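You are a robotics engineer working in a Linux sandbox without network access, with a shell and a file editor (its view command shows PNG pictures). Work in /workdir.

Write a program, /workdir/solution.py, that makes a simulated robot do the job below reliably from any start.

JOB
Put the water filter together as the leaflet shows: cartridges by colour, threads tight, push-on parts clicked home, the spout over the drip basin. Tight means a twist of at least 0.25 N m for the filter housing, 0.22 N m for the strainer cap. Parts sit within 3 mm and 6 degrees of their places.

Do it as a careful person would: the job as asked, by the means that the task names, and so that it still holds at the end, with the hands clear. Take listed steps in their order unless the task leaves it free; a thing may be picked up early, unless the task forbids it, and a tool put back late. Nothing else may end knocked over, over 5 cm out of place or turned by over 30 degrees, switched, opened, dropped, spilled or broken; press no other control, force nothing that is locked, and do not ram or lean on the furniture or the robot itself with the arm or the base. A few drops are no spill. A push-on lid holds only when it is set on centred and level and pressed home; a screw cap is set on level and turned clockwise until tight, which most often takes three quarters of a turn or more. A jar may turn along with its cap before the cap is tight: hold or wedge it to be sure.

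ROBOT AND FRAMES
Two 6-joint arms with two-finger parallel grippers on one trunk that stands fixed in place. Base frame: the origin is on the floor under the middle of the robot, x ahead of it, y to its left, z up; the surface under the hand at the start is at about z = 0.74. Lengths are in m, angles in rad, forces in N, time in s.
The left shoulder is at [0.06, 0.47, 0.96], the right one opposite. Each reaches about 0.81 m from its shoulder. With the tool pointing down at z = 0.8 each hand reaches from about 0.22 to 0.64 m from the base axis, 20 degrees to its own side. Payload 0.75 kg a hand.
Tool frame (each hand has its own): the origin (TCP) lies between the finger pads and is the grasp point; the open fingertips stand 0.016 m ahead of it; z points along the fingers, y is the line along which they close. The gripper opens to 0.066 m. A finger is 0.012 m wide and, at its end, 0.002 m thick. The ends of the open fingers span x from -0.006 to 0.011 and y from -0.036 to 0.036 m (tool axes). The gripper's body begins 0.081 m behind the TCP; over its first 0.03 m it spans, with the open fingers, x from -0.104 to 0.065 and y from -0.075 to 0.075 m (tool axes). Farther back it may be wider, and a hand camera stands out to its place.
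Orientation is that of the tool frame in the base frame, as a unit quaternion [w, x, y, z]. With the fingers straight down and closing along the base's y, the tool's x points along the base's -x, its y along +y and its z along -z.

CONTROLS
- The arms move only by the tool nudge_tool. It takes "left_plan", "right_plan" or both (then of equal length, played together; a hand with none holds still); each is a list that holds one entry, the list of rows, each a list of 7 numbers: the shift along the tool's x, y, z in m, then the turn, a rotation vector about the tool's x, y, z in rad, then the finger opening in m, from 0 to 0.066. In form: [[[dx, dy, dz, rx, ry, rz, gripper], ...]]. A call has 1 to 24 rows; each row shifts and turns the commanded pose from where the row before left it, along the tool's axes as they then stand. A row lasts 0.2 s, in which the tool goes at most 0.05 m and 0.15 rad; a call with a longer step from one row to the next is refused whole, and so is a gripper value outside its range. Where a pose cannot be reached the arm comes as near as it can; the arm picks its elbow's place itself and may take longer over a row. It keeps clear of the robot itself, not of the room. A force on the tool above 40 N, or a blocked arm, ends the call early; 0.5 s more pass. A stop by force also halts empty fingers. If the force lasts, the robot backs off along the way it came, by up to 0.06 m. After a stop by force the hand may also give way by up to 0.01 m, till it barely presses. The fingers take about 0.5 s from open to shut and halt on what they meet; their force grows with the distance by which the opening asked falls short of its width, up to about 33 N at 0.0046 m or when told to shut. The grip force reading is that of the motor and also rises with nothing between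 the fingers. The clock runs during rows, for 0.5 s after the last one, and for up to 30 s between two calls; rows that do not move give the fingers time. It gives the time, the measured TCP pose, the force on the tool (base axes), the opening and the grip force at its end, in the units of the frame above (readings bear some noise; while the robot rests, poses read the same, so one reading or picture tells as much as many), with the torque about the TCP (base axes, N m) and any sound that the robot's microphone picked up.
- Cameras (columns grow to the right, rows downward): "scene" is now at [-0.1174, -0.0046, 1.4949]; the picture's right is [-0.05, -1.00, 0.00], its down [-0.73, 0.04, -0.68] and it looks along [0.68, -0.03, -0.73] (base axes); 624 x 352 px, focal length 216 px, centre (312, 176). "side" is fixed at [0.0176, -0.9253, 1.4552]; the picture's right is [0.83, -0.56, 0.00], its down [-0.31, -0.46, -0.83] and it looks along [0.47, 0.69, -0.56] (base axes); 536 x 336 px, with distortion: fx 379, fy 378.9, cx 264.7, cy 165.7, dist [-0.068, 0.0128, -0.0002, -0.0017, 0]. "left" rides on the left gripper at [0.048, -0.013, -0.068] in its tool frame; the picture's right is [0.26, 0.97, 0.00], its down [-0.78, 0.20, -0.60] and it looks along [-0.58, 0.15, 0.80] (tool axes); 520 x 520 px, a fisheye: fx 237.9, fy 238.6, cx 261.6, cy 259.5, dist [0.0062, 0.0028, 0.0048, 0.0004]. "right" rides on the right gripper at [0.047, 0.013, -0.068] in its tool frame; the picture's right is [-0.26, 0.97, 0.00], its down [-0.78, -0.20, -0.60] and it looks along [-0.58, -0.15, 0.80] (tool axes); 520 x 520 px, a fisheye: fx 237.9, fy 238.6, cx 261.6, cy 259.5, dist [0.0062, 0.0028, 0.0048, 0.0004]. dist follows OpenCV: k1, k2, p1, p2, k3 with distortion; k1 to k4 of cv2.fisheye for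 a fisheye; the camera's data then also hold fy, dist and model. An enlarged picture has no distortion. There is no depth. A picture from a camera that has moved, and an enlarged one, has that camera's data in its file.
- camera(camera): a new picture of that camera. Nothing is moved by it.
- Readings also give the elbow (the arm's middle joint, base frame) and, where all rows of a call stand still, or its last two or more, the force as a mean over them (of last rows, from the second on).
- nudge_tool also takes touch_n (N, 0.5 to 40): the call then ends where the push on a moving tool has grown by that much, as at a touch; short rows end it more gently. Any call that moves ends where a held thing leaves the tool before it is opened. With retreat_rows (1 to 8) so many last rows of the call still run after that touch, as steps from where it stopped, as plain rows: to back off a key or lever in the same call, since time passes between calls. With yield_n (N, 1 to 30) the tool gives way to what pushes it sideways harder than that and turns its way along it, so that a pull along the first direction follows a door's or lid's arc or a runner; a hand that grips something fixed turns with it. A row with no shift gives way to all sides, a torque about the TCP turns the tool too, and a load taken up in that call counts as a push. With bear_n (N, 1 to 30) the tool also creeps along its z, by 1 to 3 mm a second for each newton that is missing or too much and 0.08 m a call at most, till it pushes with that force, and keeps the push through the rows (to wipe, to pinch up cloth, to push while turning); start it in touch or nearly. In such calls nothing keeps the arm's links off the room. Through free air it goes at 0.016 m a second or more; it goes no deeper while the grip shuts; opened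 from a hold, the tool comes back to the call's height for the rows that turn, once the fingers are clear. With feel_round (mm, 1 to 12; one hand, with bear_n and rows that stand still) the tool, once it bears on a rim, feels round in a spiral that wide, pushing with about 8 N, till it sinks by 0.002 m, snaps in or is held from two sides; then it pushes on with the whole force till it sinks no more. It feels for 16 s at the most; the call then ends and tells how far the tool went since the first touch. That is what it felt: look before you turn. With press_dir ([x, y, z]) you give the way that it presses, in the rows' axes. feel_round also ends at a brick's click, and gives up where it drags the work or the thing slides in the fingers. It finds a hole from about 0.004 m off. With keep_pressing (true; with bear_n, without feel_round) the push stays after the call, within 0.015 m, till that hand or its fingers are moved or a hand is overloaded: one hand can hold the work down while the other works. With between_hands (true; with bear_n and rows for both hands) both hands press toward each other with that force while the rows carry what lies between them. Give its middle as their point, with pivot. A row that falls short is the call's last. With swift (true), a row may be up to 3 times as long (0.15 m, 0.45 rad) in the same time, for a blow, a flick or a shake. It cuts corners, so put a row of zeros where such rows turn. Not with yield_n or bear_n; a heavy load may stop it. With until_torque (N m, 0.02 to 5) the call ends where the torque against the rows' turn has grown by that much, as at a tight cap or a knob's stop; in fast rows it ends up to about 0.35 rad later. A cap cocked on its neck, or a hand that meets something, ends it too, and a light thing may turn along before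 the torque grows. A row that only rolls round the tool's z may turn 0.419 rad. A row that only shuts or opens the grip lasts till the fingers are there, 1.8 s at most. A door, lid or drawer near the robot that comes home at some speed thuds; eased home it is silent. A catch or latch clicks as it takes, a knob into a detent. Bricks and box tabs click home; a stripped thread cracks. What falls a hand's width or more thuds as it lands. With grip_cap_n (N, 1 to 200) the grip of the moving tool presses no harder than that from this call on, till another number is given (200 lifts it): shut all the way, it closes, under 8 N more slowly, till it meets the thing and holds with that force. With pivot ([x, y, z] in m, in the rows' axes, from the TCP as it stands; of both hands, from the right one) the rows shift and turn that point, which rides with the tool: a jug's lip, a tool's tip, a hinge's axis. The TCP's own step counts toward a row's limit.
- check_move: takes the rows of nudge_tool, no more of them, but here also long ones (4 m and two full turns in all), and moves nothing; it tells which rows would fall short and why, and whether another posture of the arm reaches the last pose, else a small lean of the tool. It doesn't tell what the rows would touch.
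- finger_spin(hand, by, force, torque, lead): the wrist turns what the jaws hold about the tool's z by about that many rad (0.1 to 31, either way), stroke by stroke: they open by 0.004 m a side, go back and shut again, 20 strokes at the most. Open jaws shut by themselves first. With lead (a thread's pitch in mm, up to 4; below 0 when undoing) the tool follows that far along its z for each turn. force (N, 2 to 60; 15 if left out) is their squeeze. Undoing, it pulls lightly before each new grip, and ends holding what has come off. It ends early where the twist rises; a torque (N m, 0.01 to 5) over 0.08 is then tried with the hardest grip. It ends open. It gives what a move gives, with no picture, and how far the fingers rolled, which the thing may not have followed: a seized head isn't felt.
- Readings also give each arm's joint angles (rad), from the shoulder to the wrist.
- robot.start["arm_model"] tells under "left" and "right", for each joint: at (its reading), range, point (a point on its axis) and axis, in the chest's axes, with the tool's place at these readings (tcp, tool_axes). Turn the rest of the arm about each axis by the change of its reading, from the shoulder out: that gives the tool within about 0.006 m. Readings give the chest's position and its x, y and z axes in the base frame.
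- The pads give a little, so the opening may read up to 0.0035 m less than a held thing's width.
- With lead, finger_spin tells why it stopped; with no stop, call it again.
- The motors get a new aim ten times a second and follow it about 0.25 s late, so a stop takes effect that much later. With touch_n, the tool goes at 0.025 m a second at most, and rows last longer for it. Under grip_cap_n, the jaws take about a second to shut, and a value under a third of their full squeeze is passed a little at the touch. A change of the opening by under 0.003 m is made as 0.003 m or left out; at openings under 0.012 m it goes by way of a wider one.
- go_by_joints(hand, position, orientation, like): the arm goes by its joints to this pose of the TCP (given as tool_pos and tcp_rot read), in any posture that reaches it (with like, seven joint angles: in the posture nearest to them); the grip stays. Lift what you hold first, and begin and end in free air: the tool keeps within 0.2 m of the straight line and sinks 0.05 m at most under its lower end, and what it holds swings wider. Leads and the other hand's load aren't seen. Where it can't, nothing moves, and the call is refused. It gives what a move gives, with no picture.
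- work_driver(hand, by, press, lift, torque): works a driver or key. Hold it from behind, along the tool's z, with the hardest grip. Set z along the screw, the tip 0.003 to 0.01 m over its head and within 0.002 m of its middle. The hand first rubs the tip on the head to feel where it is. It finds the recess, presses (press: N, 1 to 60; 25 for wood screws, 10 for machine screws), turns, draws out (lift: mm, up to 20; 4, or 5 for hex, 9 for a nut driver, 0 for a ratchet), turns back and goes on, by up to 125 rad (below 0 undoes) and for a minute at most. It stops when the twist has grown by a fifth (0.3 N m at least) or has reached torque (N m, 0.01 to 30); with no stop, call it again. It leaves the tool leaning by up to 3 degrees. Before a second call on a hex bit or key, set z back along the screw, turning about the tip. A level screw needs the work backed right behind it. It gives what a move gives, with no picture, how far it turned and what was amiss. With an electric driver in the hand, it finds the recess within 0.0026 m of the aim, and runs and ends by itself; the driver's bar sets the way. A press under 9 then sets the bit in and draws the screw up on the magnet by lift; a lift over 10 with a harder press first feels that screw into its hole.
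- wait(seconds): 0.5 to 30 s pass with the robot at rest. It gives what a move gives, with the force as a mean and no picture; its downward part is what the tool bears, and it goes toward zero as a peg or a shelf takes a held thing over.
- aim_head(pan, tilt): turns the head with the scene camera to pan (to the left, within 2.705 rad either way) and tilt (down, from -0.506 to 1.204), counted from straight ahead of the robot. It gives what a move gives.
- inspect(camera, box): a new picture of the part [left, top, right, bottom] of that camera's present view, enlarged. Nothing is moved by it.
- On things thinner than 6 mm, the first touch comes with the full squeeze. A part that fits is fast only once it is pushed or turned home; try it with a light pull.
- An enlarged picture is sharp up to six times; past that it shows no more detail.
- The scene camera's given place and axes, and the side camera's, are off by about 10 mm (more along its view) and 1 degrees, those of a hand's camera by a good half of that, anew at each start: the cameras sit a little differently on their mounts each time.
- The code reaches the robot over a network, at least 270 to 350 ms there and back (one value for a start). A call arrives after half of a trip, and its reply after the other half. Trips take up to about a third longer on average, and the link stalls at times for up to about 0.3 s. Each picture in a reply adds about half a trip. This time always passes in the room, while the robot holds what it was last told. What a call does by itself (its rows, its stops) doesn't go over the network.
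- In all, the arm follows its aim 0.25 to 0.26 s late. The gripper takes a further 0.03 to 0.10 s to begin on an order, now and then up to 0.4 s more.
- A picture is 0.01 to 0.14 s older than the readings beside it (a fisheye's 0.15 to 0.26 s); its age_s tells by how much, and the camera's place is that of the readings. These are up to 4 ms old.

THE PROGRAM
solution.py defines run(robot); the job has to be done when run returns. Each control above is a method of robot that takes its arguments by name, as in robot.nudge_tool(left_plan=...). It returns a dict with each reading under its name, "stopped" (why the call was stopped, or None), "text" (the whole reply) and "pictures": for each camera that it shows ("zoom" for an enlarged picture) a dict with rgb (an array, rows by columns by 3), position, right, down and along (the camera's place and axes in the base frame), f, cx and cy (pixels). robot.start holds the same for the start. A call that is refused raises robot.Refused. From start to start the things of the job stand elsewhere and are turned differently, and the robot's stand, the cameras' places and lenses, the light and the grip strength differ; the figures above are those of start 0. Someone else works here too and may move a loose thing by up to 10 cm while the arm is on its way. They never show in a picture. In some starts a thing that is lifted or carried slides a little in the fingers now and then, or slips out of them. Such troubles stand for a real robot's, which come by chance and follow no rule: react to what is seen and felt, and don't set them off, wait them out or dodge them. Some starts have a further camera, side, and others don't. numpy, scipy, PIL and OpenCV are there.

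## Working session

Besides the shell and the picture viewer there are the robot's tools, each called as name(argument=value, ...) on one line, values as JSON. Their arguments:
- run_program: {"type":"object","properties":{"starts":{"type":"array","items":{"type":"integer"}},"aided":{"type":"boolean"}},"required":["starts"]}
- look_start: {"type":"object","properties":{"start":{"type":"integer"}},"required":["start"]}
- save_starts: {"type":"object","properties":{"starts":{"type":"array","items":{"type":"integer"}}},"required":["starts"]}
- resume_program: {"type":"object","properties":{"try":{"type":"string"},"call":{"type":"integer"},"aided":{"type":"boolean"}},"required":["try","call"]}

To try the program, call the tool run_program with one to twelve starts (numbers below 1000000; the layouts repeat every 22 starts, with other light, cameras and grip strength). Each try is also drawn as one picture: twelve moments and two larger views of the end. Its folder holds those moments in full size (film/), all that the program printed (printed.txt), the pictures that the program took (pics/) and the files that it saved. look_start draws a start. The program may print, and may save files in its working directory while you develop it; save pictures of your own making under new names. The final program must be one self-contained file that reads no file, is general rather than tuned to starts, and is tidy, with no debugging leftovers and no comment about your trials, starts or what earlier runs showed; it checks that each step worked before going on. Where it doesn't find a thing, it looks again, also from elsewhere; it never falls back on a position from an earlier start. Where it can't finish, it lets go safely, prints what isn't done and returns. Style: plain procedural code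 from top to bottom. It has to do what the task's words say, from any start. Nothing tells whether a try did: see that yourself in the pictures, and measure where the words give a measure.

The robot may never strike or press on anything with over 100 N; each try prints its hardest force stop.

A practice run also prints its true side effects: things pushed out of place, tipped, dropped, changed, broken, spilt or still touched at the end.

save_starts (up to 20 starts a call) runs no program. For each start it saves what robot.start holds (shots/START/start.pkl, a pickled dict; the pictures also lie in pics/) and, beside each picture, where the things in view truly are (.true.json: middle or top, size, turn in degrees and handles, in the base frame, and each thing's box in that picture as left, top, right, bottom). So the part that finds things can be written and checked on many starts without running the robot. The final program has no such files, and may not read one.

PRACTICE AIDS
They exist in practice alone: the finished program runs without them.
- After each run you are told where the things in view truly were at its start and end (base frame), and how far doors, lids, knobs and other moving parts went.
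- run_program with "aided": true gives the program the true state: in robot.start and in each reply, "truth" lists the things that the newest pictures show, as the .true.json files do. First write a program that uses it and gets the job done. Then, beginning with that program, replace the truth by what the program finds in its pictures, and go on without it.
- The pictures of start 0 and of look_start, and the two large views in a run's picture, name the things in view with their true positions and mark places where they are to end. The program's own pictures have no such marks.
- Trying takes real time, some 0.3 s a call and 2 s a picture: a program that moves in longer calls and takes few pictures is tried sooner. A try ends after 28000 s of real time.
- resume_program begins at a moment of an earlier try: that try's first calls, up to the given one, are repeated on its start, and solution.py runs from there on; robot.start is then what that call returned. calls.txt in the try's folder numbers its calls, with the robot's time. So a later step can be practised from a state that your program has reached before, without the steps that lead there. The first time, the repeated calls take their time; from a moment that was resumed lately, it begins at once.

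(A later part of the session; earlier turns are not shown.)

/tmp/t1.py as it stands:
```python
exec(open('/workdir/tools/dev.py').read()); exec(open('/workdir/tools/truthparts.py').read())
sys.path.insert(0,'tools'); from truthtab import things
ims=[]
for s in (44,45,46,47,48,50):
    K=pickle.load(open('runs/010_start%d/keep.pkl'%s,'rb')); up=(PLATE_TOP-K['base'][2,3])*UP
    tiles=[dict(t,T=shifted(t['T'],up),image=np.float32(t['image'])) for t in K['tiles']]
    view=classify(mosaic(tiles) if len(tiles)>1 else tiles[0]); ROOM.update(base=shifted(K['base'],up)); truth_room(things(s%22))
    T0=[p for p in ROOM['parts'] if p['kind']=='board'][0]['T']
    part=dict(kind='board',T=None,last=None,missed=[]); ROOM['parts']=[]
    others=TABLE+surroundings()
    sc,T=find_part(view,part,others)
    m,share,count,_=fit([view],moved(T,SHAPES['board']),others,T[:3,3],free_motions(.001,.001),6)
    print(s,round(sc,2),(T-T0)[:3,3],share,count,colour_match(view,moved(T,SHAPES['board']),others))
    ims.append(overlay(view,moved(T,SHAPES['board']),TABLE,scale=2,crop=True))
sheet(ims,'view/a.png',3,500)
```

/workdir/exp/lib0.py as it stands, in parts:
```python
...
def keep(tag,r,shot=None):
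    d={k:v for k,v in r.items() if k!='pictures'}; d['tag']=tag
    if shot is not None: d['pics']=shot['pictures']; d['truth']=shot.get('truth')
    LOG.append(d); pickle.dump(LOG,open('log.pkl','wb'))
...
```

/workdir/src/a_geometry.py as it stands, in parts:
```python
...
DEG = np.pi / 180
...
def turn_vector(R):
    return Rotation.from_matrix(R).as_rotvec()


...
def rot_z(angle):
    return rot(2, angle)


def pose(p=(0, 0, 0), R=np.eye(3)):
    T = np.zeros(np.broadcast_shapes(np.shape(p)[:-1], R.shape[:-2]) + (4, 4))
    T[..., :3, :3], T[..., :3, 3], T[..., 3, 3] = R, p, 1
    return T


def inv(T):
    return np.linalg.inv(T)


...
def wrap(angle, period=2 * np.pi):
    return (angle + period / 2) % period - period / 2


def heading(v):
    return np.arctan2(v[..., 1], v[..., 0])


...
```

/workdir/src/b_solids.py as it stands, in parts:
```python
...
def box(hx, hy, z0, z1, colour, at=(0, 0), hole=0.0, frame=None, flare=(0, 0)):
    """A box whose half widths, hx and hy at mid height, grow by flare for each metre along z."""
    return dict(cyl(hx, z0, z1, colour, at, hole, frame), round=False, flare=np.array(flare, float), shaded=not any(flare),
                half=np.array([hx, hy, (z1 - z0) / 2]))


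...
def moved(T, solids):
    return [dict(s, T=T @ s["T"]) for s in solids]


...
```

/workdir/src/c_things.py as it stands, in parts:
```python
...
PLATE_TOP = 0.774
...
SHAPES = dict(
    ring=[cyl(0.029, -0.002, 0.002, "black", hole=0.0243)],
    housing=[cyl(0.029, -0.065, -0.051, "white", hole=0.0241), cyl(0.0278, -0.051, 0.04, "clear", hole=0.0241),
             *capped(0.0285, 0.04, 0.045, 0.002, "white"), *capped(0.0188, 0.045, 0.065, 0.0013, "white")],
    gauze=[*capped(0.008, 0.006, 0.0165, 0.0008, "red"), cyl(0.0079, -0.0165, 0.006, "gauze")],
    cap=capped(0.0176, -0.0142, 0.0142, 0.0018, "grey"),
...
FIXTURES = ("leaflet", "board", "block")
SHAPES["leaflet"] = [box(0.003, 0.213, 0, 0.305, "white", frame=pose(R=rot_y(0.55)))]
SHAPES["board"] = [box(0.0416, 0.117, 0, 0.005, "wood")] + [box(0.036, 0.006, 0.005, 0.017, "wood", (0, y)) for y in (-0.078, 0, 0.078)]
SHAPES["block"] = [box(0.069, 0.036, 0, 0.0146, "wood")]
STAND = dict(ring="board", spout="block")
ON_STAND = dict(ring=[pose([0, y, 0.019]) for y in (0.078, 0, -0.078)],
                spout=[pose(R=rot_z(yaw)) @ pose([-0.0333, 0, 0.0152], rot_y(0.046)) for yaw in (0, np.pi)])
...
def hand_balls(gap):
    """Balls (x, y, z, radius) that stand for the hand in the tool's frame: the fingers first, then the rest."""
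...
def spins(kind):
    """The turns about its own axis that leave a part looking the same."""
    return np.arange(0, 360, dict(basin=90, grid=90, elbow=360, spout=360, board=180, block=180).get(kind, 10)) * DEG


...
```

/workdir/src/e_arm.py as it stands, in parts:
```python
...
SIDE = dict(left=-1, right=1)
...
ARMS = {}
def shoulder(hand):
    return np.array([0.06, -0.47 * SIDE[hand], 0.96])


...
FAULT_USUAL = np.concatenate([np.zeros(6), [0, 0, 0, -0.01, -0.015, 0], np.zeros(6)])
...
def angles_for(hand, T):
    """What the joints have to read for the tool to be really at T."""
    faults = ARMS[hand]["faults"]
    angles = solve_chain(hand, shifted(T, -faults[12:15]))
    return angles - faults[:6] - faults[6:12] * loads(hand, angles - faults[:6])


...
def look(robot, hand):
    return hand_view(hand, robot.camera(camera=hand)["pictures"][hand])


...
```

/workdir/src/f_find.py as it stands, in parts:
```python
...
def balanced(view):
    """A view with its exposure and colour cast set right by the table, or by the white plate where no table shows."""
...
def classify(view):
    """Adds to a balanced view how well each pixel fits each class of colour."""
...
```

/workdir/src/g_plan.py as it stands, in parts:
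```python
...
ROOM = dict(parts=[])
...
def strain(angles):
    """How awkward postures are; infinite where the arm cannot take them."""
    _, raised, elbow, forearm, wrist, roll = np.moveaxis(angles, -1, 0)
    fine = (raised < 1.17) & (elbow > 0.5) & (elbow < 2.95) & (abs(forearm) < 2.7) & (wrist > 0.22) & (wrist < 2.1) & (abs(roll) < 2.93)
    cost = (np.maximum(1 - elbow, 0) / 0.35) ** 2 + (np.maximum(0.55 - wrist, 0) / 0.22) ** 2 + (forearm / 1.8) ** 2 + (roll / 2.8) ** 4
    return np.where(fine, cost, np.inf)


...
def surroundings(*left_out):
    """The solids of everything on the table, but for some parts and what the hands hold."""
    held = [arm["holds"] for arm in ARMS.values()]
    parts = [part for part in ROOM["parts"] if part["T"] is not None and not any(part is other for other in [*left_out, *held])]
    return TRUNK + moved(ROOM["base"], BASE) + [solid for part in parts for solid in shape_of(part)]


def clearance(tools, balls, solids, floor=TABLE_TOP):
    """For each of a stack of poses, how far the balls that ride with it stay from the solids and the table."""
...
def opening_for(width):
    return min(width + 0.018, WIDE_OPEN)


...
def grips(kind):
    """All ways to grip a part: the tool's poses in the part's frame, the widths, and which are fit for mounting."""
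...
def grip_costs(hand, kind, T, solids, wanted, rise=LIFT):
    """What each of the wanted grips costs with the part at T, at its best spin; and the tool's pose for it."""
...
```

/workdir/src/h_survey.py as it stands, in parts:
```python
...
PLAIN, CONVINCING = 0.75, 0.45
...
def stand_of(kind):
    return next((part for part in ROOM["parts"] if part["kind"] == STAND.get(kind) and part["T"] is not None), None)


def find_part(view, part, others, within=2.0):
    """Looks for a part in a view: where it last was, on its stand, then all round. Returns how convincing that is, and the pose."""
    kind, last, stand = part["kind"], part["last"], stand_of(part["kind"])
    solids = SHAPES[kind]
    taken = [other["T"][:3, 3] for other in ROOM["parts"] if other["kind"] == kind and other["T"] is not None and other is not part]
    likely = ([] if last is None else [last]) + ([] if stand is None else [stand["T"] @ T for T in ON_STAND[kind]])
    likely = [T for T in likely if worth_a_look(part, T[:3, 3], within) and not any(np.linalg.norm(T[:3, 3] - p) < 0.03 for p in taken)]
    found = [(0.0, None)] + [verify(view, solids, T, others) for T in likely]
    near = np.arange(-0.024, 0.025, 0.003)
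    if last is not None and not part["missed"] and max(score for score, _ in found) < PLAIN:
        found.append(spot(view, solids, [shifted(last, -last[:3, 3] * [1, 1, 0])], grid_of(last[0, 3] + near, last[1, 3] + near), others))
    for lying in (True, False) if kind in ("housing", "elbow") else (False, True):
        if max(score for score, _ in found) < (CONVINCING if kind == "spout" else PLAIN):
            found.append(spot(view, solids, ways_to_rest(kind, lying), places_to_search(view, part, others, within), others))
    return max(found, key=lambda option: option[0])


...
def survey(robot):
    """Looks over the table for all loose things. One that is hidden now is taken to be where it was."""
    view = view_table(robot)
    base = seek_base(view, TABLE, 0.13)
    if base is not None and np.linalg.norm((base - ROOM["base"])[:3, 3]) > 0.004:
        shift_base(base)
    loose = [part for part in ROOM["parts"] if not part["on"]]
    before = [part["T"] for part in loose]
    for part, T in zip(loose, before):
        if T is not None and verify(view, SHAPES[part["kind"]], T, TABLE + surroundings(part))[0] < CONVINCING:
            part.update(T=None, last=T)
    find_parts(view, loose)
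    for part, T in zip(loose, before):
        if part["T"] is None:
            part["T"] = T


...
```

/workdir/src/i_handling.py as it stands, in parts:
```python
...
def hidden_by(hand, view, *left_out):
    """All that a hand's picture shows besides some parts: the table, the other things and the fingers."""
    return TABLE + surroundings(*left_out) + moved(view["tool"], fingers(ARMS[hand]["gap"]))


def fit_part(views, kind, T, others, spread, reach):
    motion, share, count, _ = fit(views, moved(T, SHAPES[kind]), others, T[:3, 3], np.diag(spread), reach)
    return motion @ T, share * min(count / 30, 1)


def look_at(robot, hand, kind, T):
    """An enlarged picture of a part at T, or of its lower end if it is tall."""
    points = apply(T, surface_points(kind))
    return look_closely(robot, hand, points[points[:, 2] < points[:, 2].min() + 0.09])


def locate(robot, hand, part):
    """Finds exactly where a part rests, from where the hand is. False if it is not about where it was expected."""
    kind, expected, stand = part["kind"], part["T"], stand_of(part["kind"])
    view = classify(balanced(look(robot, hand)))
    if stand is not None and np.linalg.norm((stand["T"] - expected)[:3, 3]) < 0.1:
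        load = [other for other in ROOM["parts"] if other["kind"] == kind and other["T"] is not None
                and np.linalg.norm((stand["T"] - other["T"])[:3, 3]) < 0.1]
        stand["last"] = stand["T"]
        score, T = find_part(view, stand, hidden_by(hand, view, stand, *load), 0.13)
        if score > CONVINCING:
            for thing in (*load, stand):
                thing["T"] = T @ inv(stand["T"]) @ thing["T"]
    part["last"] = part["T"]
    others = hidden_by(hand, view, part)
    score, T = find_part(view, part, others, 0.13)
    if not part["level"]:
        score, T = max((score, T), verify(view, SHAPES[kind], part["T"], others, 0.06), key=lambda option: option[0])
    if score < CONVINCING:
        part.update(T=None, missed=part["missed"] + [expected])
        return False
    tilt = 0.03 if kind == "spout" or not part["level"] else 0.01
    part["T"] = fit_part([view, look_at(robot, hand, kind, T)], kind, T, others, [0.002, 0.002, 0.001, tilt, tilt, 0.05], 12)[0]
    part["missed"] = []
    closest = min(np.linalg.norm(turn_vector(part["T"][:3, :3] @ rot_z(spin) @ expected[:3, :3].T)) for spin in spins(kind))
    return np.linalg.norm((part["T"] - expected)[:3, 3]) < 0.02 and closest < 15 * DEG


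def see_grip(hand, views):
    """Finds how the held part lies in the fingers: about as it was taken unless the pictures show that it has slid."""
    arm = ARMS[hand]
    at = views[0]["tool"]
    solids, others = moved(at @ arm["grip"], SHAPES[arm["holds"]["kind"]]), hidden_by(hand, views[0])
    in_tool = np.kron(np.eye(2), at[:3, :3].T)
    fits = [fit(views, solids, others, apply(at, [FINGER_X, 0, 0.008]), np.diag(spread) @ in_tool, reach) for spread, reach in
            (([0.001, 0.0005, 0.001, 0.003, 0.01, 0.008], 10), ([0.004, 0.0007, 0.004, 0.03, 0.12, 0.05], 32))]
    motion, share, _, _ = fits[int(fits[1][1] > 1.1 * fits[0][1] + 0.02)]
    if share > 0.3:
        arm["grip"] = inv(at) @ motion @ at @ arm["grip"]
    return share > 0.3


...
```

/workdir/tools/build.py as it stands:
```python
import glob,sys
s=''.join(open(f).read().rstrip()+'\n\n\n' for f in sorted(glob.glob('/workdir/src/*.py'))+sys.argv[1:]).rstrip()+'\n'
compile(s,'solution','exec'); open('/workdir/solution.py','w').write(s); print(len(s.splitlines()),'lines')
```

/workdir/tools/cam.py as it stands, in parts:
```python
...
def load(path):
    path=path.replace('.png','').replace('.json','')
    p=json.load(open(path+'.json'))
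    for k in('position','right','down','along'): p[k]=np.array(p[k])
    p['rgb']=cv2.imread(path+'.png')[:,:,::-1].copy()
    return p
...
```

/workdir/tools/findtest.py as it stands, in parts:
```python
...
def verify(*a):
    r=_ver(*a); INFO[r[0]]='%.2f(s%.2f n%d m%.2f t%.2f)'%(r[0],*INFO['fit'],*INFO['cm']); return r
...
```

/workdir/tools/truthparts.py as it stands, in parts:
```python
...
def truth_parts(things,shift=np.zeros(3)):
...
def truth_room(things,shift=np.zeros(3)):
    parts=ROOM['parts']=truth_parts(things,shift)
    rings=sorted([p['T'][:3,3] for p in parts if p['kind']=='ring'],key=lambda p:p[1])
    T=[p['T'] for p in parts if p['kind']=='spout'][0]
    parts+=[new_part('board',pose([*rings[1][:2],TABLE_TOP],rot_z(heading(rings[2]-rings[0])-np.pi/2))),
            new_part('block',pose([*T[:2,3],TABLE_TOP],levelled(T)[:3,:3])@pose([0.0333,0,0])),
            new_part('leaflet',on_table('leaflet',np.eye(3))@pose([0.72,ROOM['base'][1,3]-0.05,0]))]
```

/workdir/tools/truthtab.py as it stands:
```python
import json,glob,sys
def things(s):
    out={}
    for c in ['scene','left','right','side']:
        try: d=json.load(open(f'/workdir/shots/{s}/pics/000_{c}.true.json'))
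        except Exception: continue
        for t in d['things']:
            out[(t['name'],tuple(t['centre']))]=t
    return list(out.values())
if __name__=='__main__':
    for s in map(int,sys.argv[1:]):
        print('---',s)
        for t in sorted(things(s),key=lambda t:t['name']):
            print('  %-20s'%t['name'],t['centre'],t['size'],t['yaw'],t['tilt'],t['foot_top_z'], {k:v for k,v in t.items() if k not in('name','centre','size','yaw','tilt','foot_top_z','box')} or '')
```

```bash
cd /workdir; python3 - <<'EOF'
p='src/h_survey.py'; s=open(p).read()
s=s.replace("""def find_part(view, part, others, within=2.0):
    \"\"\"Looks for a part in a view: where it last was, on its stand, then all round. Returns how convincing that is, and the pose.\"\"\"
    kind, last, stand = part["kind"], part["last"], stand_of(part["kind"])
    solids = SHAPES[kind]
""","""def load_of(stand):
    \"\"\"The parts that rest on a stand.\"\"\"
    return [part for part in ROOM["parts"] if STAND.get(part["kind"]) == stand["kind"] and part["T"] is not None
            and any(np.linalg.norm((stand["T"] @ T - part["T"])[:3, 3]) < 0.03 for T in ON_STAND[part["kind"]])]


def find_part(view, part, others, within=2.0):
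    \"\"\"Looks for a part in a view: where it last was, on its stand, then all round. Returns how convincing that is, and the pose.\"\"\"
    kind, last, stand = part["kind"], part["last"], stand_of(part["kind"])
    solids = SHAPES[kind]
    if kind == "board":
        rings = ON_STAND["ring"] if last is None else [inv(last) @ ring["T"] for ring in load_of(part)]
        solids = solids + [solid for T in rings for solid in moved(T, SHAPES["ring"])]
""")
s=s.replace("""    loose = [part for part in ROOM["parts"] if not part["on"]]
""","""    loose = [part for part in ROOM["parts"] if not part["on"] and (part["T"] is None or part["kind"] not in FIXTURES)]
""")
open(p,'w').write(s)
p='src/i_handling.py'; s=open(p).read()
old=s[s.index("def locate("):s.index("def see_grip(")]
new='''def locate_stand(hand, view, stand):
    """Finds exactly where a stand is, and with it what rests on it."""
    load, stand["last"] = load_of(stand), stand["T"]
    score, T = find_part(view, stand, hidden_by(hand, view, stand, *load), 0.13)
    if score > CONVINCING:
        for thing in (stand, *load):
            thing["T"] = T @ inv(stand["last"]) @ thing["T"]


def locate(robot, hand, part):
    """Finds exactly where a part rests, from where the hand is. False if it is not about where it was expected."""
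    kind, expected, stand = part["kind"], part["T"], stand_of(part["kind"])
    view = classify(balanced(look(robot, hand)))
    if stand is not None and any(part is other for other in load_of(stand)):
        locate_stand(hand, view, stand)
    part["last"] = part["T"]
    others = hidden_by(hand, view, part)
    score, T = find_part(view, part, others, 0.13)
    if not part["level"]:
        score, T = max((score, T), verify(view, SHAPES[kind], part["T"], others, 0.06), key=lambda option: option[0])
    if score < CONVINCING:
        part.update(T=None, missed=part["missed"] + [expected])
        return False
    tilt = 0.03 if kind == "spout" or not part["level"] else 0.01
    part["T"] = fit_part([view, look_at(robot, hand, kind, T)], kind, T, others, [0.002, 0.002, 0.001, tilt, tilt, 0.05], 12)[0]
    part["missed"] = []
    closest = min(np.linalg.norm(turn_vector(part["T"][:3, :3] @ rot_z(spin) @ expected[:3, :3].T)) for spin in spins(kind))
    return np.linalg.norm((part["T"] - expected)[:3, 3]) < 0.025 and closest < 15 * DEG


'''
s=s.replace(old,new); open(p,'w').write(s)
p='src/c_things.py'; s=open(p).read()
s=s.replace("box(0.036, 0.006, 0.005, 0.017","box(0.029, 0.006, 0.005, 0.017"); open(p,'w').write(s)
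EOF
sed -i 's/moved(T,SHAPES\[.board.\]),TABLE,scale=2/moved(T,SHAPES["board"]+[x for X in ON_STAND["ring"] for x in moved(X,SHAPES["ring"])]),TABLE,scale=2/' /tmp/t1.py; python3 /tmp/t1.py | cut -c1-60
```

```text
44 0.83 [-0.031  -0.0003 -0.0004] 0.4435796573175366 214.740
45 0.83 [ 0.0426  0.0073 -0.0001] 0.398244414390273 198.6437
46 0.79 [0.0472 0.0113 0.    ] 0.3884531240493407 201.411701
47 0.85 [ 0.0168  0.0103 -0.0002] 0.4223119106105014 211.012
48 0.89 [-0.0002 -0.0141  0.0001] 0.44870098756810883 205.36
50 0.84 [-0.0225  0.0145 -0.0004] 0.4257012699427617 197.605
```

View /workdir/view/a.png

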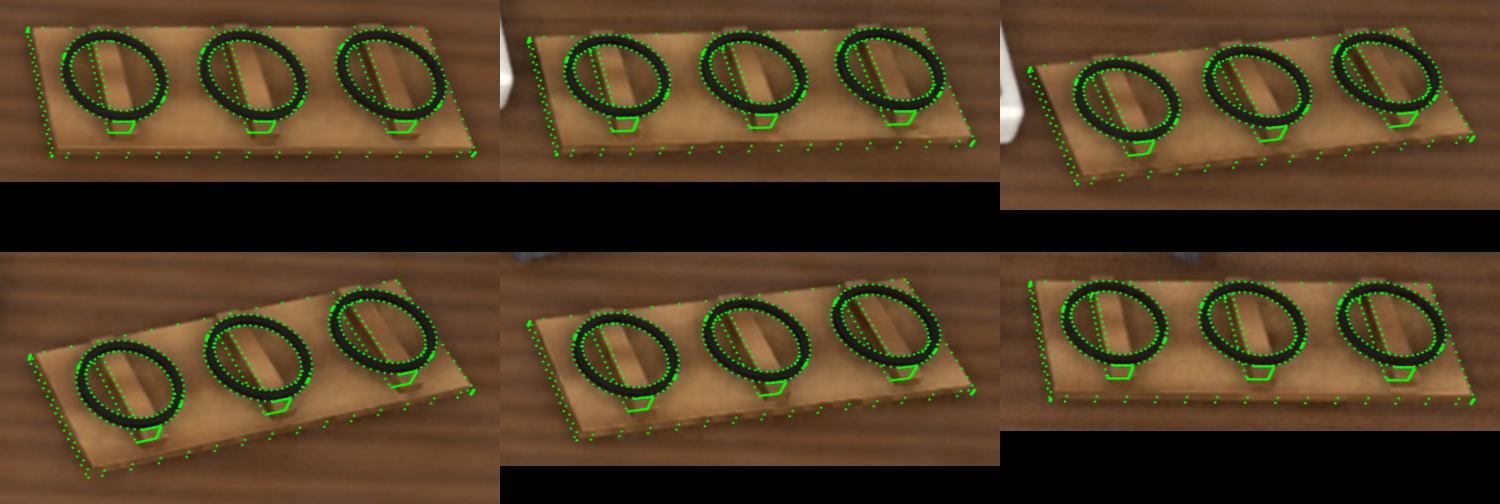

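```bash
cd /workdir; sed -i 's/box(0.029, 0.006, 0.005, 0.017/box(0.035, 0.006, 0.005, 0.017/' src/c_things.py; cat > /tmp/t2.py <<'EOF'
exec(open('/workdir/tools/dev.py').read()); exec(open('/workdir/tools/truthparts.py').read())
sys.path.insert(0,'tools'); from truthtab import things
for s in range(40):
    P=truth_parts(things(s)); l=''
    for p in P:
        d=min(np.linalg.norm((p['T'][:3,3]-shoulder(h))[:2]) for h in SIDE)
        if d>0.655: l+=' %s(%.2f,%.2f)%s %d;'%(p['kind'],*p['T'][:2,3],'' if p['T'][2,2]>.9 else 'L%d'%(heading(p['T'][:3,2])/DEG),d*1e3)
    if l: print(s,s%22,l)
EOF
python3 /tmp/t2.py; cat tools/bases.py
```

```text
0 0  housing(0.80,0.44)L69 741; knob(0.69,-0.14) 713;
1 1  elbow(0.68,0.18)L9 679; spout(0.72,-0.35) 666;
2 2  housing(0.75,0.40)L178 694; housing(0.73,0.28)L-53 694; elbow(0.72,0.18)L7 718;
3 3  knob(0.73,-0.45) 674;
4 4  housing(0.72,0.36)L-72 672; spout(0.78,-0.29) 740;
5 5  housing(0.76,0.34)L-169 714; elbow(0.75,0.53)L40 689;
6 6  housing(0.79,0.45)L114 725; spout(0.68,-0.24) 658;
7 7  carbon(0.70,0.25) 674; housing(0.77,0.29)L95 734; spout(0.69,-0.28) 656;
8 8  grid(0.76,-0.50) 695; housing(0.67,0.16)L89 679;
9 9  membrane(0.66,0.12) 698; housing(0.71,0.33)L72 664;
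10 10  basin(0.72,-0.56) 667; housing(0.72,0.38)L13 663;
11 11  housing(0.73,0.31)L-141 692; spout(0.69,-0.20) 688;
12 12  carbon(0.76,0.31) 714; grid(0.74,-0.47) 676; spout(0.77,-0.27) 734;
13 13  membrane(0.68,0.04) 751; housing(0.72,0.18) 715;
14 14  housing(0.72,0.42)L-63 661; knob(0.75,-0.26) 718;
15 15  gauze(0.70,0.30) 667; housing(0.67,0.15)L86 685; housing(0.81,0.38)L-176 756;
16 16  housing(0.78,0.29)L-35 739; spout(0.75,-0.34) 696;
17 17  sediment(0.69,0.26) 660; housing(0.75,0.40)L-14 694; spout(0.71,-0.32) 661;
18 18  carbon(0.74,0.38) 683; grid(0.76,-0.46) 702; housing(0.68,0.25)L-5 656; spout(0.76,-0.30) 718;
19 19  housing(0.76,0.37)L-166 707;
20 20  sediment(0.75,0.27) 722; carbon(0.71,0.33) 668; basin(0.74,-0.45) 685; spout(0.78,-0.29) 739;
21 21  gauze(0.72,0.27) 688; elbow(0.77,0.41)L106 711;
22 0  housing(0.80,0.44)L69 741; knob(0.69,-0.14) 713;
23 1  elbow(0.68,0.18)L9 679; spout(0.72,-0.35) 666;
24 2  housing(0.75,0.40)L178 694; housing(0.73,0.28)L-53 694; elbow(0.72,0.18)L7 718;
25 3  knob(0.73,-0.45) 674;
26 4  housing(0.72,0.36)L-72 672; spout(0.78,-0.29) 740;
27 5  housing(0.76,0.34)L-169 714; elbow(0.75,0.53)L40 689;
28 6  housing(0.79,0.45)L114 725; spout(0.68,-0.24) 658;
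29 7  carbon(0.70,0.25) 674; housing(0.77,0.29)L95 734; spout(0.69,-0.28) 656;
30 8  grid(0.76,-0.50) 695; housing(0.67,0.16)L89 679;
31 9  membrane(0.66,0.12) 698; housing(0.71,0.33)L72 664;
32 10  basin(0.72,-0.56) 667; housing(0.72,0.38)L13 663;
33 11  housing(0.73,0.31)L-141 692; spout(0.69,-0.20) 688;
34 12  carbon(0.76,0.31) 714; grid(0.74,-0.47) 676; spout(0.77,-0.27) 734;
35 13  membrane(0.68,0.04) 751; housing(0.72,0.18) 715;
36 14  housing(0.72,0.42)L-63 661; knob(0.75,-0.26) 718;
37 15  gauze(0.70,0.30) 667; housing(0.67,0.15)L86 685; housing(0.81,0.38)L-176 756;
38 16  housing(0.78,0.29)L-35 739; spout(0.75,-0.34) 696;
39 17  sediment(0.69,0.26) 660; housing(0.75,0.40)L-14 694; spout(0.71,-0.32) 661;
exec(open('/workdir/tools/dev.py').read())
out={}
for s in range(22):
    K=pickle.load(open(f'/workdir/shots/{s}/start.pkl','rb')); v=classify(make_view(K['pictures']['scene']))
    g=max([search(v,BASE,[pose([x,y,PLATE_TOP],rot_z(yaw*DEG)) for yaw in range(-6,7,3)],0.06,0.004) for x in (0.57,) for y in (-0.06,0.06)],key=lambda g:g[0])
    out[s]=g[1]; print(s,np.round(g[1][:2,3],3),round(heading(g[1][:3,0])/DEG),round(g[0],2),end=' | ')
pickle.dump(out,open('/workdir/view/bases.pkl','wb'))
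```

save_starts(starts=[44,45,48,66,88,110,2200,2201,22000,220000])

```text
shots/44: start.pkl, pics/000_scene.true.json, pics/000_right.true.json, pics/000_left.true.json, pics/000_side.true.json
shots/45: start.pkl, pics/000_scene.true.json, pics/000_right.true.json, pics/000_left.true.json, pics/000_side.true.json
shots/48: start.pkl, pics/000_scene.true.json, pics/000_right.true.json, pics/000_left.true.json, pics/000_side.true.json
shots/66: start.pkl, pics/000_scene.true.json, pics/000_right.true.json, pics/000_left.true.json, pics/000_side.true.json
shots/88: start.pkl, pics/000_scene.true.json, pics/000_right.true.json, pics/000_left.true.json, pics/000_side.true.json
shots/110: start.pkl, pics/000_scene.true.json, pics/000_right.true.json, pics/000_left.true.json, pics/000_side.true.json
shots/2200: start.pkl, pics/000_scene.true.json, pics/000_right.true.json, pics/000_left.true.json, pics/000_side.true.json
shots/2201: start.pkl, pics/000_scene.true.json, pics/000_right.true.json, pics/000_left.true.json, pics/000_side.true.json
shots/22000: start.pkl, pics/000_scene.true.json, pics/000_right.true.json, pics/000_left.true.json, pics/000_side.true.json
shots/220000: start.pkl, pics/000_scene.true.json, pics/000_right.true.json, pics/000_left.true.json, pics/000_side.true.json
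```

```bash
cd /workdir; cat > /tmp/t3.py <<'EOF'
exec(open('/workdir/tools/dev.py').read()); exec(open('/workdir/tools/truthparts.py').read())
sys.path.insert(0,'tools'); from truthtab import things
for s in (0,22,44,66,88,110,2200,22000,220000,1,45,2201,4,48):
    P=sorted(truth_parts(things(s)),key=lambda p:(p['kind'],p['T'][1,3]))
    print(s,' '.join('%s(%d,%d)%s'%(p['kind'][:3],*np.round(p['T'][:2,3]*1e3),'' if p['T'][2,2]>.9 else 'L%d'%(heading(p['T'][:3,2])/DEG)) for p in P if p['kind'] in('housing','knob','elbow','spout','basin')))
EOF
python3 /tmp/t3.py
```

```text
0 bas(522,-328) elb(561,222)L-114 hou(375,97)L-141 hou(668,228)L2 hou(801,436)L69 kno(690,-135) spo(674,-358)
22 bas(522,-328) elb(561,222)L-114 hou(375,97)L-141 hou(668,228)L2 hou(801,436)L69 kno(690,-135) spo(674,-358)
44 bas(522,-328) elb(561,222)L-114 hou(375,97)L-141 hou(668,228)L2 hou(801,436)L69 kno(690,-135) spo(674,-358)
66 bas(522,-328) elb(561,222)L-114 hou(375,97)L-141 hou(668,228)L2 hou(801,436)L69 kno(690,-135) spo(674,-358)
88 bas(522,-328) elb(561,222)L-114 hou(375,97)L-141 hou(668,228)L2 hou(801,436)L69 kno(690,-135) spo(674,-358)
110 bas(522,-328) elb(561,222)L-114 hou(375,97)L-141 hou(668,228)L2 hou(801,436)L69 kno(690,-135) spo(674,-358)
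2200 bas(522,-328) elb(561,222)L-114 hou(375,97)L-141 hou(668,228)L2 hou(801,436)L69 kno(690,-135) spo(674,-358)
22000 bas(522,-328) elb(561,222)L-114 hou(375,97)L-141 hou(668,228)L2 hou(801,436)L69 kno(690,-135) spo(674,-358)
220000 bas(522,-328) elb(561,222)L-114 hou(375,97)L-141 hou(668,228)L2 hou(801,436)L69 kno(690,-135) spo(674,-358)
1 bas(588,-352) elb(676,183)L9 hou(282,119)L99 hou(271,303)L-76 hou(714,446)L-141 kno(570,-464) spo(716,-355)
45 bas(588,-352) elb(676,183)L9 hou(282,119)L99 hou(271,303)L-76 hou(714,446)L-141 kno(570,-464) spo(716,-355)
2201 bas(588,-352) elb(676,183)L9 hou(282,119)L99 hou(271,303)L-76 hou(714,446)L-141 kno(570,-464) spo(716,-355)
4 bas(560,-300) elb(586,216)L-39 hou(366,8)L18 hou(293,96)L157 hou(723,356)L-72 kno(308,-177) spo(777,-285)
48 bas(560,-300) elb(586,216)L-39 hou(366,8)L18 hou(293,96)L157 hou(723,356)L-72 kno(308,-177) spo(777,-285)
```

```bash
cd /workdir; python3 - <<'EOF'
import cv2,numpy as np
a=cv2.imread('shots/48/pics/000_scene.png'); b=cv2.imread('runs/010_start48/pics/000_scene.png')
c=cv2.imread('view/find_48.png'); c=cv2.resize(c,None,fx=1248/c.shape[1],fy=1248/c.shape[1],interpolation=cv2.INTER_AREA)
cv2.imwrite('view/a.png',np.vstack([np.hstack([a,b]),c]))
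EOF
python3 tools/truthtab.py 48 | cut -c1-120 | grep -i "housing\|ring"
```

```text
  filter housing       [0.366, 0.008, 0.769] [0.058, 0.058, 0.13] 18.0 90 [0.732, 0.806] 
  filter housing       [0.723, 0.356, 0.769] [0.058, 0.058, 0.13] -72.0 90 [0.739, 0.798] 
  filter housing       [0.293, 0.096, 0.769] [0.058, 0.058, 0.13] 157.0 90 [0.731, 0.807] 
  seal ring            [0.439, -0.321, 0.759] [0.058, 0.058, 0.004] -82.0 0 [0.757, 0.761] 
  seal ring            [0.45, -0.398, 0.759] [0.058, 0.058, 0.004] -82.0 0 [0.757, 0.761] 
  seal ring            [0.46, -0.475, 0.759] [0.058, 0.058, 0.004] -82.0 0 [0.757, 0.761] 
```

View /workdir/view/a.png

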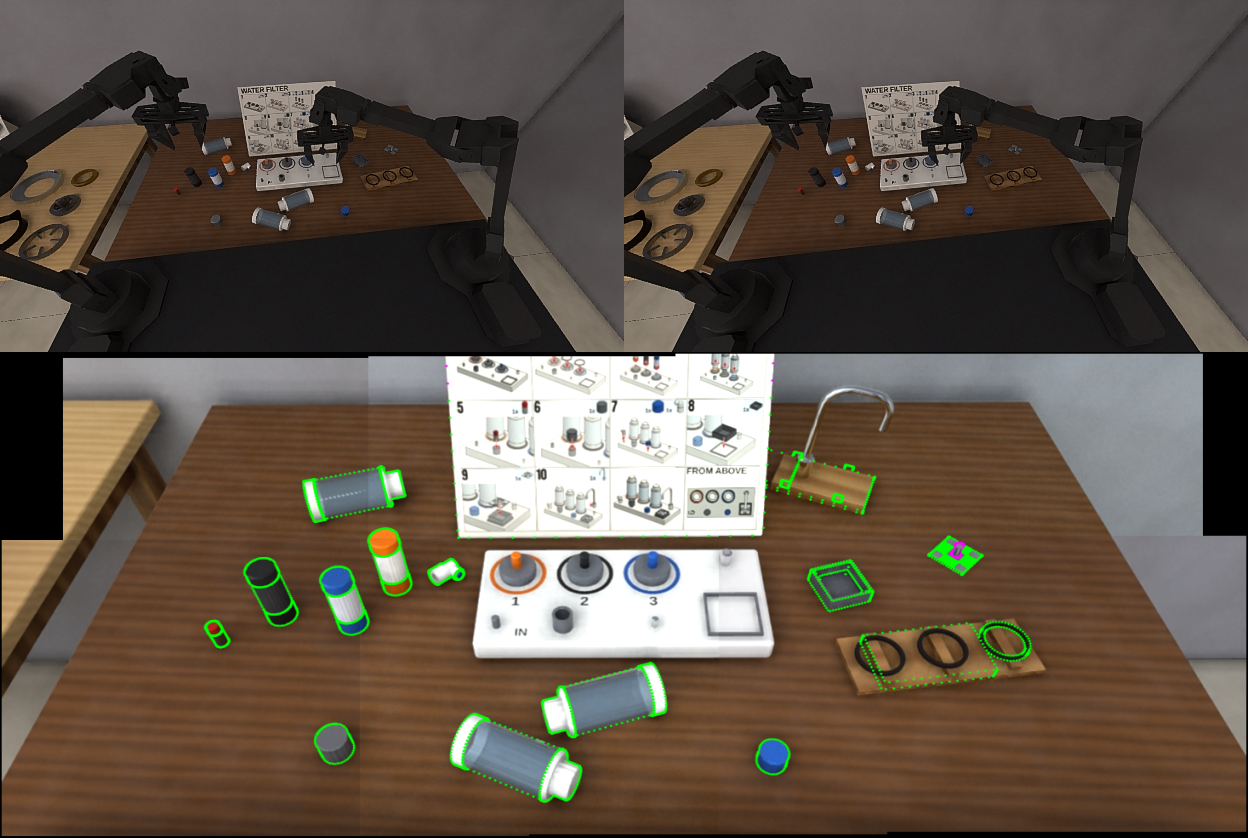

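```bash
cd /workdir; for s in 0 1 2 3 8; do head -3 runs/016_start$s/log.txt | cut -c1-200; done; python3 - <<'EOF'
import pickle
K=pickle.load(open('runs/010_start45/keep.pkl','rb')); print(K.keys(), K['base'][:3,3], len(K['tiles']))
EOF
ls runs/010_start45/pics | head -30 | tr '\n' ' '
```

```text
base True [ 0.549  -0.0271  0.774 ] -0.25574595212873863
left True 8 rms [0.2 0.1 0.2 0.2 0.2 0.2] off [-0.2 -0.2  0.4 -0.4 -0.2  0.6] stand [-7.1 -3.   0.6]
right True 8 rms [0.3 0.7 0.4 0.3 0.2 0.2] off [ 0.1  0.3 -0.2  0.3  0.7 -3.6] stand [ -8.  -11.6   1.6]
base True [ 0.5542 -0.0151  0.774 ] 0.010902138492163557
left True 8 rms [0.2 0.3 0.4 0.4 0.2 0.2] off [ 0.1 -0.1 -0.1 -1.9  1.4  1. ] stand [ 1.8 11.5  2. ]
right True 8 rms [0.2 0.3 0.3 0.3 0.1 0.2] off [ 0.2  0.2 -0.6  0.9 -0.8 -0.1] stand [-7.6 -0.5  1. ]
base True [ 0.5521 -0.0752  0.774 ] 0.023705948544419507
left True 8 rms [0.2 0.1 0.3 0.2 0.3 0.2] off [-0.2  0.2  0.1  0.3  1.8  0.4] stand [-1.2 -4.   2.5]
right True 8 rms [0.2 0.6 0.2 0.3 0.3 0.1] off [-0.2  0.4 -0.2  1.3  1.2 -1.1] stand [ -2.7 -10.    3. ]
base True [0.561  0.0413 0.774 ] 0.6885199696365937
left True 8 rms [0.2 0.3 0.2 0.2 0.3 0.2] off [ 1.2  0.1  0.4 -1.7  0.4  0.1] stand [-1.1  9.4  3.7]
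right True 8 rms [0.1 0.3 0.5 0.3 0.3 0.2] off [ 0.9  0.1 -0.1  0.5  0.4 -0.2] stand [10.   1.3  2.7]
base True [0.5547 0.025  0.774 ] -0.1716221458980014
left True 8 rms [0.4 2.1 0.7 0.6 0.7 0.8] off [-1.6 -0.3 -0.2  1.1  1.1 -0.9] stand [14.2 -0.3 -9.2]
right True 8 rms [0.2 0.4 0.4 0.3 0.2 0.2] off [-0.5  0.1 -0.2  2.5 -2.9  1.6] stand [-15.7 -11.1   1.7]
dict_keys(['tiles', 'base', 'lens', 'left', 'right']) [ 0.59752384 -0.00953213  0.768     ] 6
000_left.json 000_left.png 000_right.json 000_right.png 000_scene.json 000_scene.png 000_side.json 000_side.png 005_scene.json 005_scene.png 006_zoom.json 006_zoom.png 007_zoom.json 007_zoom.png 008_zoom.json 008_zoom.png 009_zoom.json 009_zoom.png 010_zoom.json 010_zoom.png 011_zoom.json 011_zoom.png 012_zoom.json 012_zoom.png 016_left.json 016_left.png 019_left.json 019_left.png 021_left.json 021_left.png 
```

```bash
cd /workdir; cat > /tmp/t4.py <<'EOF'
exec(open('/workdir/tools/dev.py').read()); exec(open('/workdir/tools/truthparts.py').read())
sys.path.insert(0,'tools'); from truthtab import things
for h in SIDE: ARMS[h]=dict(faults=FAULT_USUAL,holds=None)
bases=pickle.load(open('/workdir/view/bases.pkl','rb'))
d=lambda hand,T:'%d/%d'%(np.arccos(-T[2,2])/DEG,wrap(heading(T[:3,2])-heading(T[:3,3]-shoulder(hand)))/DEG)+('' if T[2,0]<0.01 else '^')
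for s,kind,at in((0,'housing',(.8,.44)),(0,'knob',(.69,-.14)),(1,'elbow',(.68,.18)),(2,'elbow',(.72,.18)),(5,'elbow',(.75,.53)),(10,'basin',(.72,-.56))):
    ROOM['base']=pose([0.555,bases[s][1,3],PLATE_TOP],bases[s][:3,:3]); truth_room(things(s))
    part=min([p for p in ROOM['parts'] if p['kind']==kind],key=lambda p:np.linalg.norm(p['T'][:2,3]-at))
    ROOM['parts']=[p for p in ROOM['parts'] if p['kind'] in FIXTURES or p is part or p['kind']=='spout']
    solids=surroundings(part); tools,widths,fm=grips(kind); hand='left' if at[1]>0 else 'right'
    T=(part['T']@pose(R=rot_z(spins(kind)))@tools[:,None]); W=np.repeat(widths,T.shape[1]); T=T.reshape(-1,4,4)
    q=angles_for(hand,T); ok=~np.isnan(q).any(1)&(T[:,2,2]<-0.1)&(abs(T[:,2,1])<.87)
    print(s,kind,part['T'][:3,2],'reachable',ok.sum(),'fine',np.isfinite(strain(q[ok])).sum(), 'here',np.isfinite(grip_costs(hand,kind,part['T'],solids,widths>0)[0]).sum())
    rows=[]
    for k in np.flatnonzero(ok):
        b=hand_balls(opening_for(W[k])); cl=[clearance(T[k][None],b[j][None],solids)[0] for j in range(len(b))]
        rows.append((min(cl[8:]),min(cl[:8]),int(np.argmin(cl[8:]))+8,d(hand,T[k]),W[k],np.round(q[k],2),strain(q[k])))
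    for r in sorted(rows,key=lambda r:-r[0])[:4]: print('   body %.1f tips %.1f ball %d'%(r[0]*1e3,r[1]*1e3,r[2]),*r[3:])
EOF
python3 /tmp/t4.py
```

```text
0 housing [0.3584 0.9336 0.    ] reachable 51 fine 0 here 0
   body 0.8 tips -1.3 ball 8 60/-22 0.038 [ 0.13  1.44  0.36 -0.92  0.55  2.68] inf
   body -2.2 tips -6.3 ball 9 50/-18 0.055 [ 0.04  1.35  0.46 -0.58  0.59 -0.8 ] inf
   body -2.2 tips -6.3 ball 8 50/-18 0.055 [ 0.03  1.32  0.52 -0.59  0.56  2.36] inf
   body -2.7 tips -6.6 ball 11 50/-10 0.055 [ 0.03  1.34  0.47 -0.38  0.5  -0.97] inf
0 knob [0. 0. 1.] reachable 115 fine 23 here 1
   body 12.2 tips 5.7 ball 10 37/8 0.032 [ 0.46  1.23  0.63  0.17  0.65 -0.27] inf
   body 12.2 tips 5.7 ball 10 37/18 0.032 [ 0.42  1.28  0.53  0.34  0.76 -0.56] inf
   body 11.0 tips 5.8 ball 10 45/18 0.032 [ 0.41  1.18  0.78  0.59  0.51 -0.82] inf
   body 10.0 tips 5.7 ball 43 37/-2 0.032 [ 0.5   1.22  0.65 -0.04  0.63  0.07] inf
1 elbow [ 0.9823  0.1556 -0.1045] reachable 16 fine 4 here 3
   body 9.9 tips 2.5 ball 8 31/34^ 0.03 [-0.54  1.3   0.45  0.41  0.99  2.28] inf
   body 9.9 tips 2.5 ball 10 31/34 0.03 [-0.53  1.37  0.3   0.39  1.07 -0.81] inf
   body 8.6 tips 2.3 ball 8 38/34^ 0.03 [-0.57  1.2   0.72  0.63  0.79  2.06] inf
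   body 8.6 tips 2.3 ball 10 38/34 0.03 [-0.56  1.22  0.67  0.61  0.81 -1.05] inf
2 elbow [ 0.9848  0.1384 -0.1045] reachable 10 fine 0 here 0
   body 5.8 tips 2.3 ball 10 54/31 0.03 [-0.56  1.35  0.52  0.95  0.7  -1.28] inf
   body -3.7 tips 2.4 ball 42 61/31 0.03 [-0.58  1.33  0.65  1.28  0.65 -1.61] inf
   body -9.1 tips 2.3 ball 44 54/32^ 0.03 [-0.57  1.34  0.56  0.98  0.68  1.82] inf
   body -17.4 tips 2.6 ball 42 68/31 0.03 [-0.59  1.35  0.7   1.58  0.67 -1.89] inf
5 elbow [ 0.7618  0.6393 -0.1045] reachable 14 fine 0 here 0
   body 8.6 tips 2.3 ball 8 38/35^ 0.03 [-0.05  1.28  0.55  0.59  0.87  2.11] inf
   body 8.6 tips 2.3 ball 10 38/35 0.03 [-0.04  1.31  0.48  0.57  0.9  -1.  ] inf
   body 7.2 tips 2.2 ball 8 46/35^ 0.03 [-0.07  1.22  0.74  0.85  0.73  1.85] inf
   body 7.2 tips 2.2 ball 10 46/35 0.03 [-0.06  1.23  0.7   0.83  0.75 -1.26] inf
10 basin [0. 0. 1.] reachable 18 fine 14 here 0
   body 8.8 tips 6.7 ball 48 22/-24 0.058 [-0.09  1.24  0.51 -0.21  1.06  0.56] inf
   body 3.7 tips 6.7 ball 48 22/-25^ 0.058 [-0.08  1.19  0.61 -0.22  1.   -2.56] inf
   body -3.9 tips 6.2 ball 47 52/-25 0.058 [-0.01  1.01  1.22 -1.41  0.44  1.76] 1.0034396907917664
   body -4.4 tips 6.2 ball 44 52/-25^ 0.058 [-0.01  1.01  1.24 -1.45  0.44 -1.33] 0.9290097230125999
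```

```bash
cd /workdir; python3 - <<'EOF'
import pickle
K=pickle.load(open('shots/0/start.pkl','rb'))
m=K['arm_model']['right']
for k,v in m.items():
    if isinstance(v,list) and isinstance(v[0],dict):
        for j in v: print(j['at'],j['range'])
    elif isinstance(v,dict): print(k,v.get('at'),v.get('range'))
EOF
python3 tools/build.py exp/devlog.py exp/trace.py
```

```text
2219 lines
```

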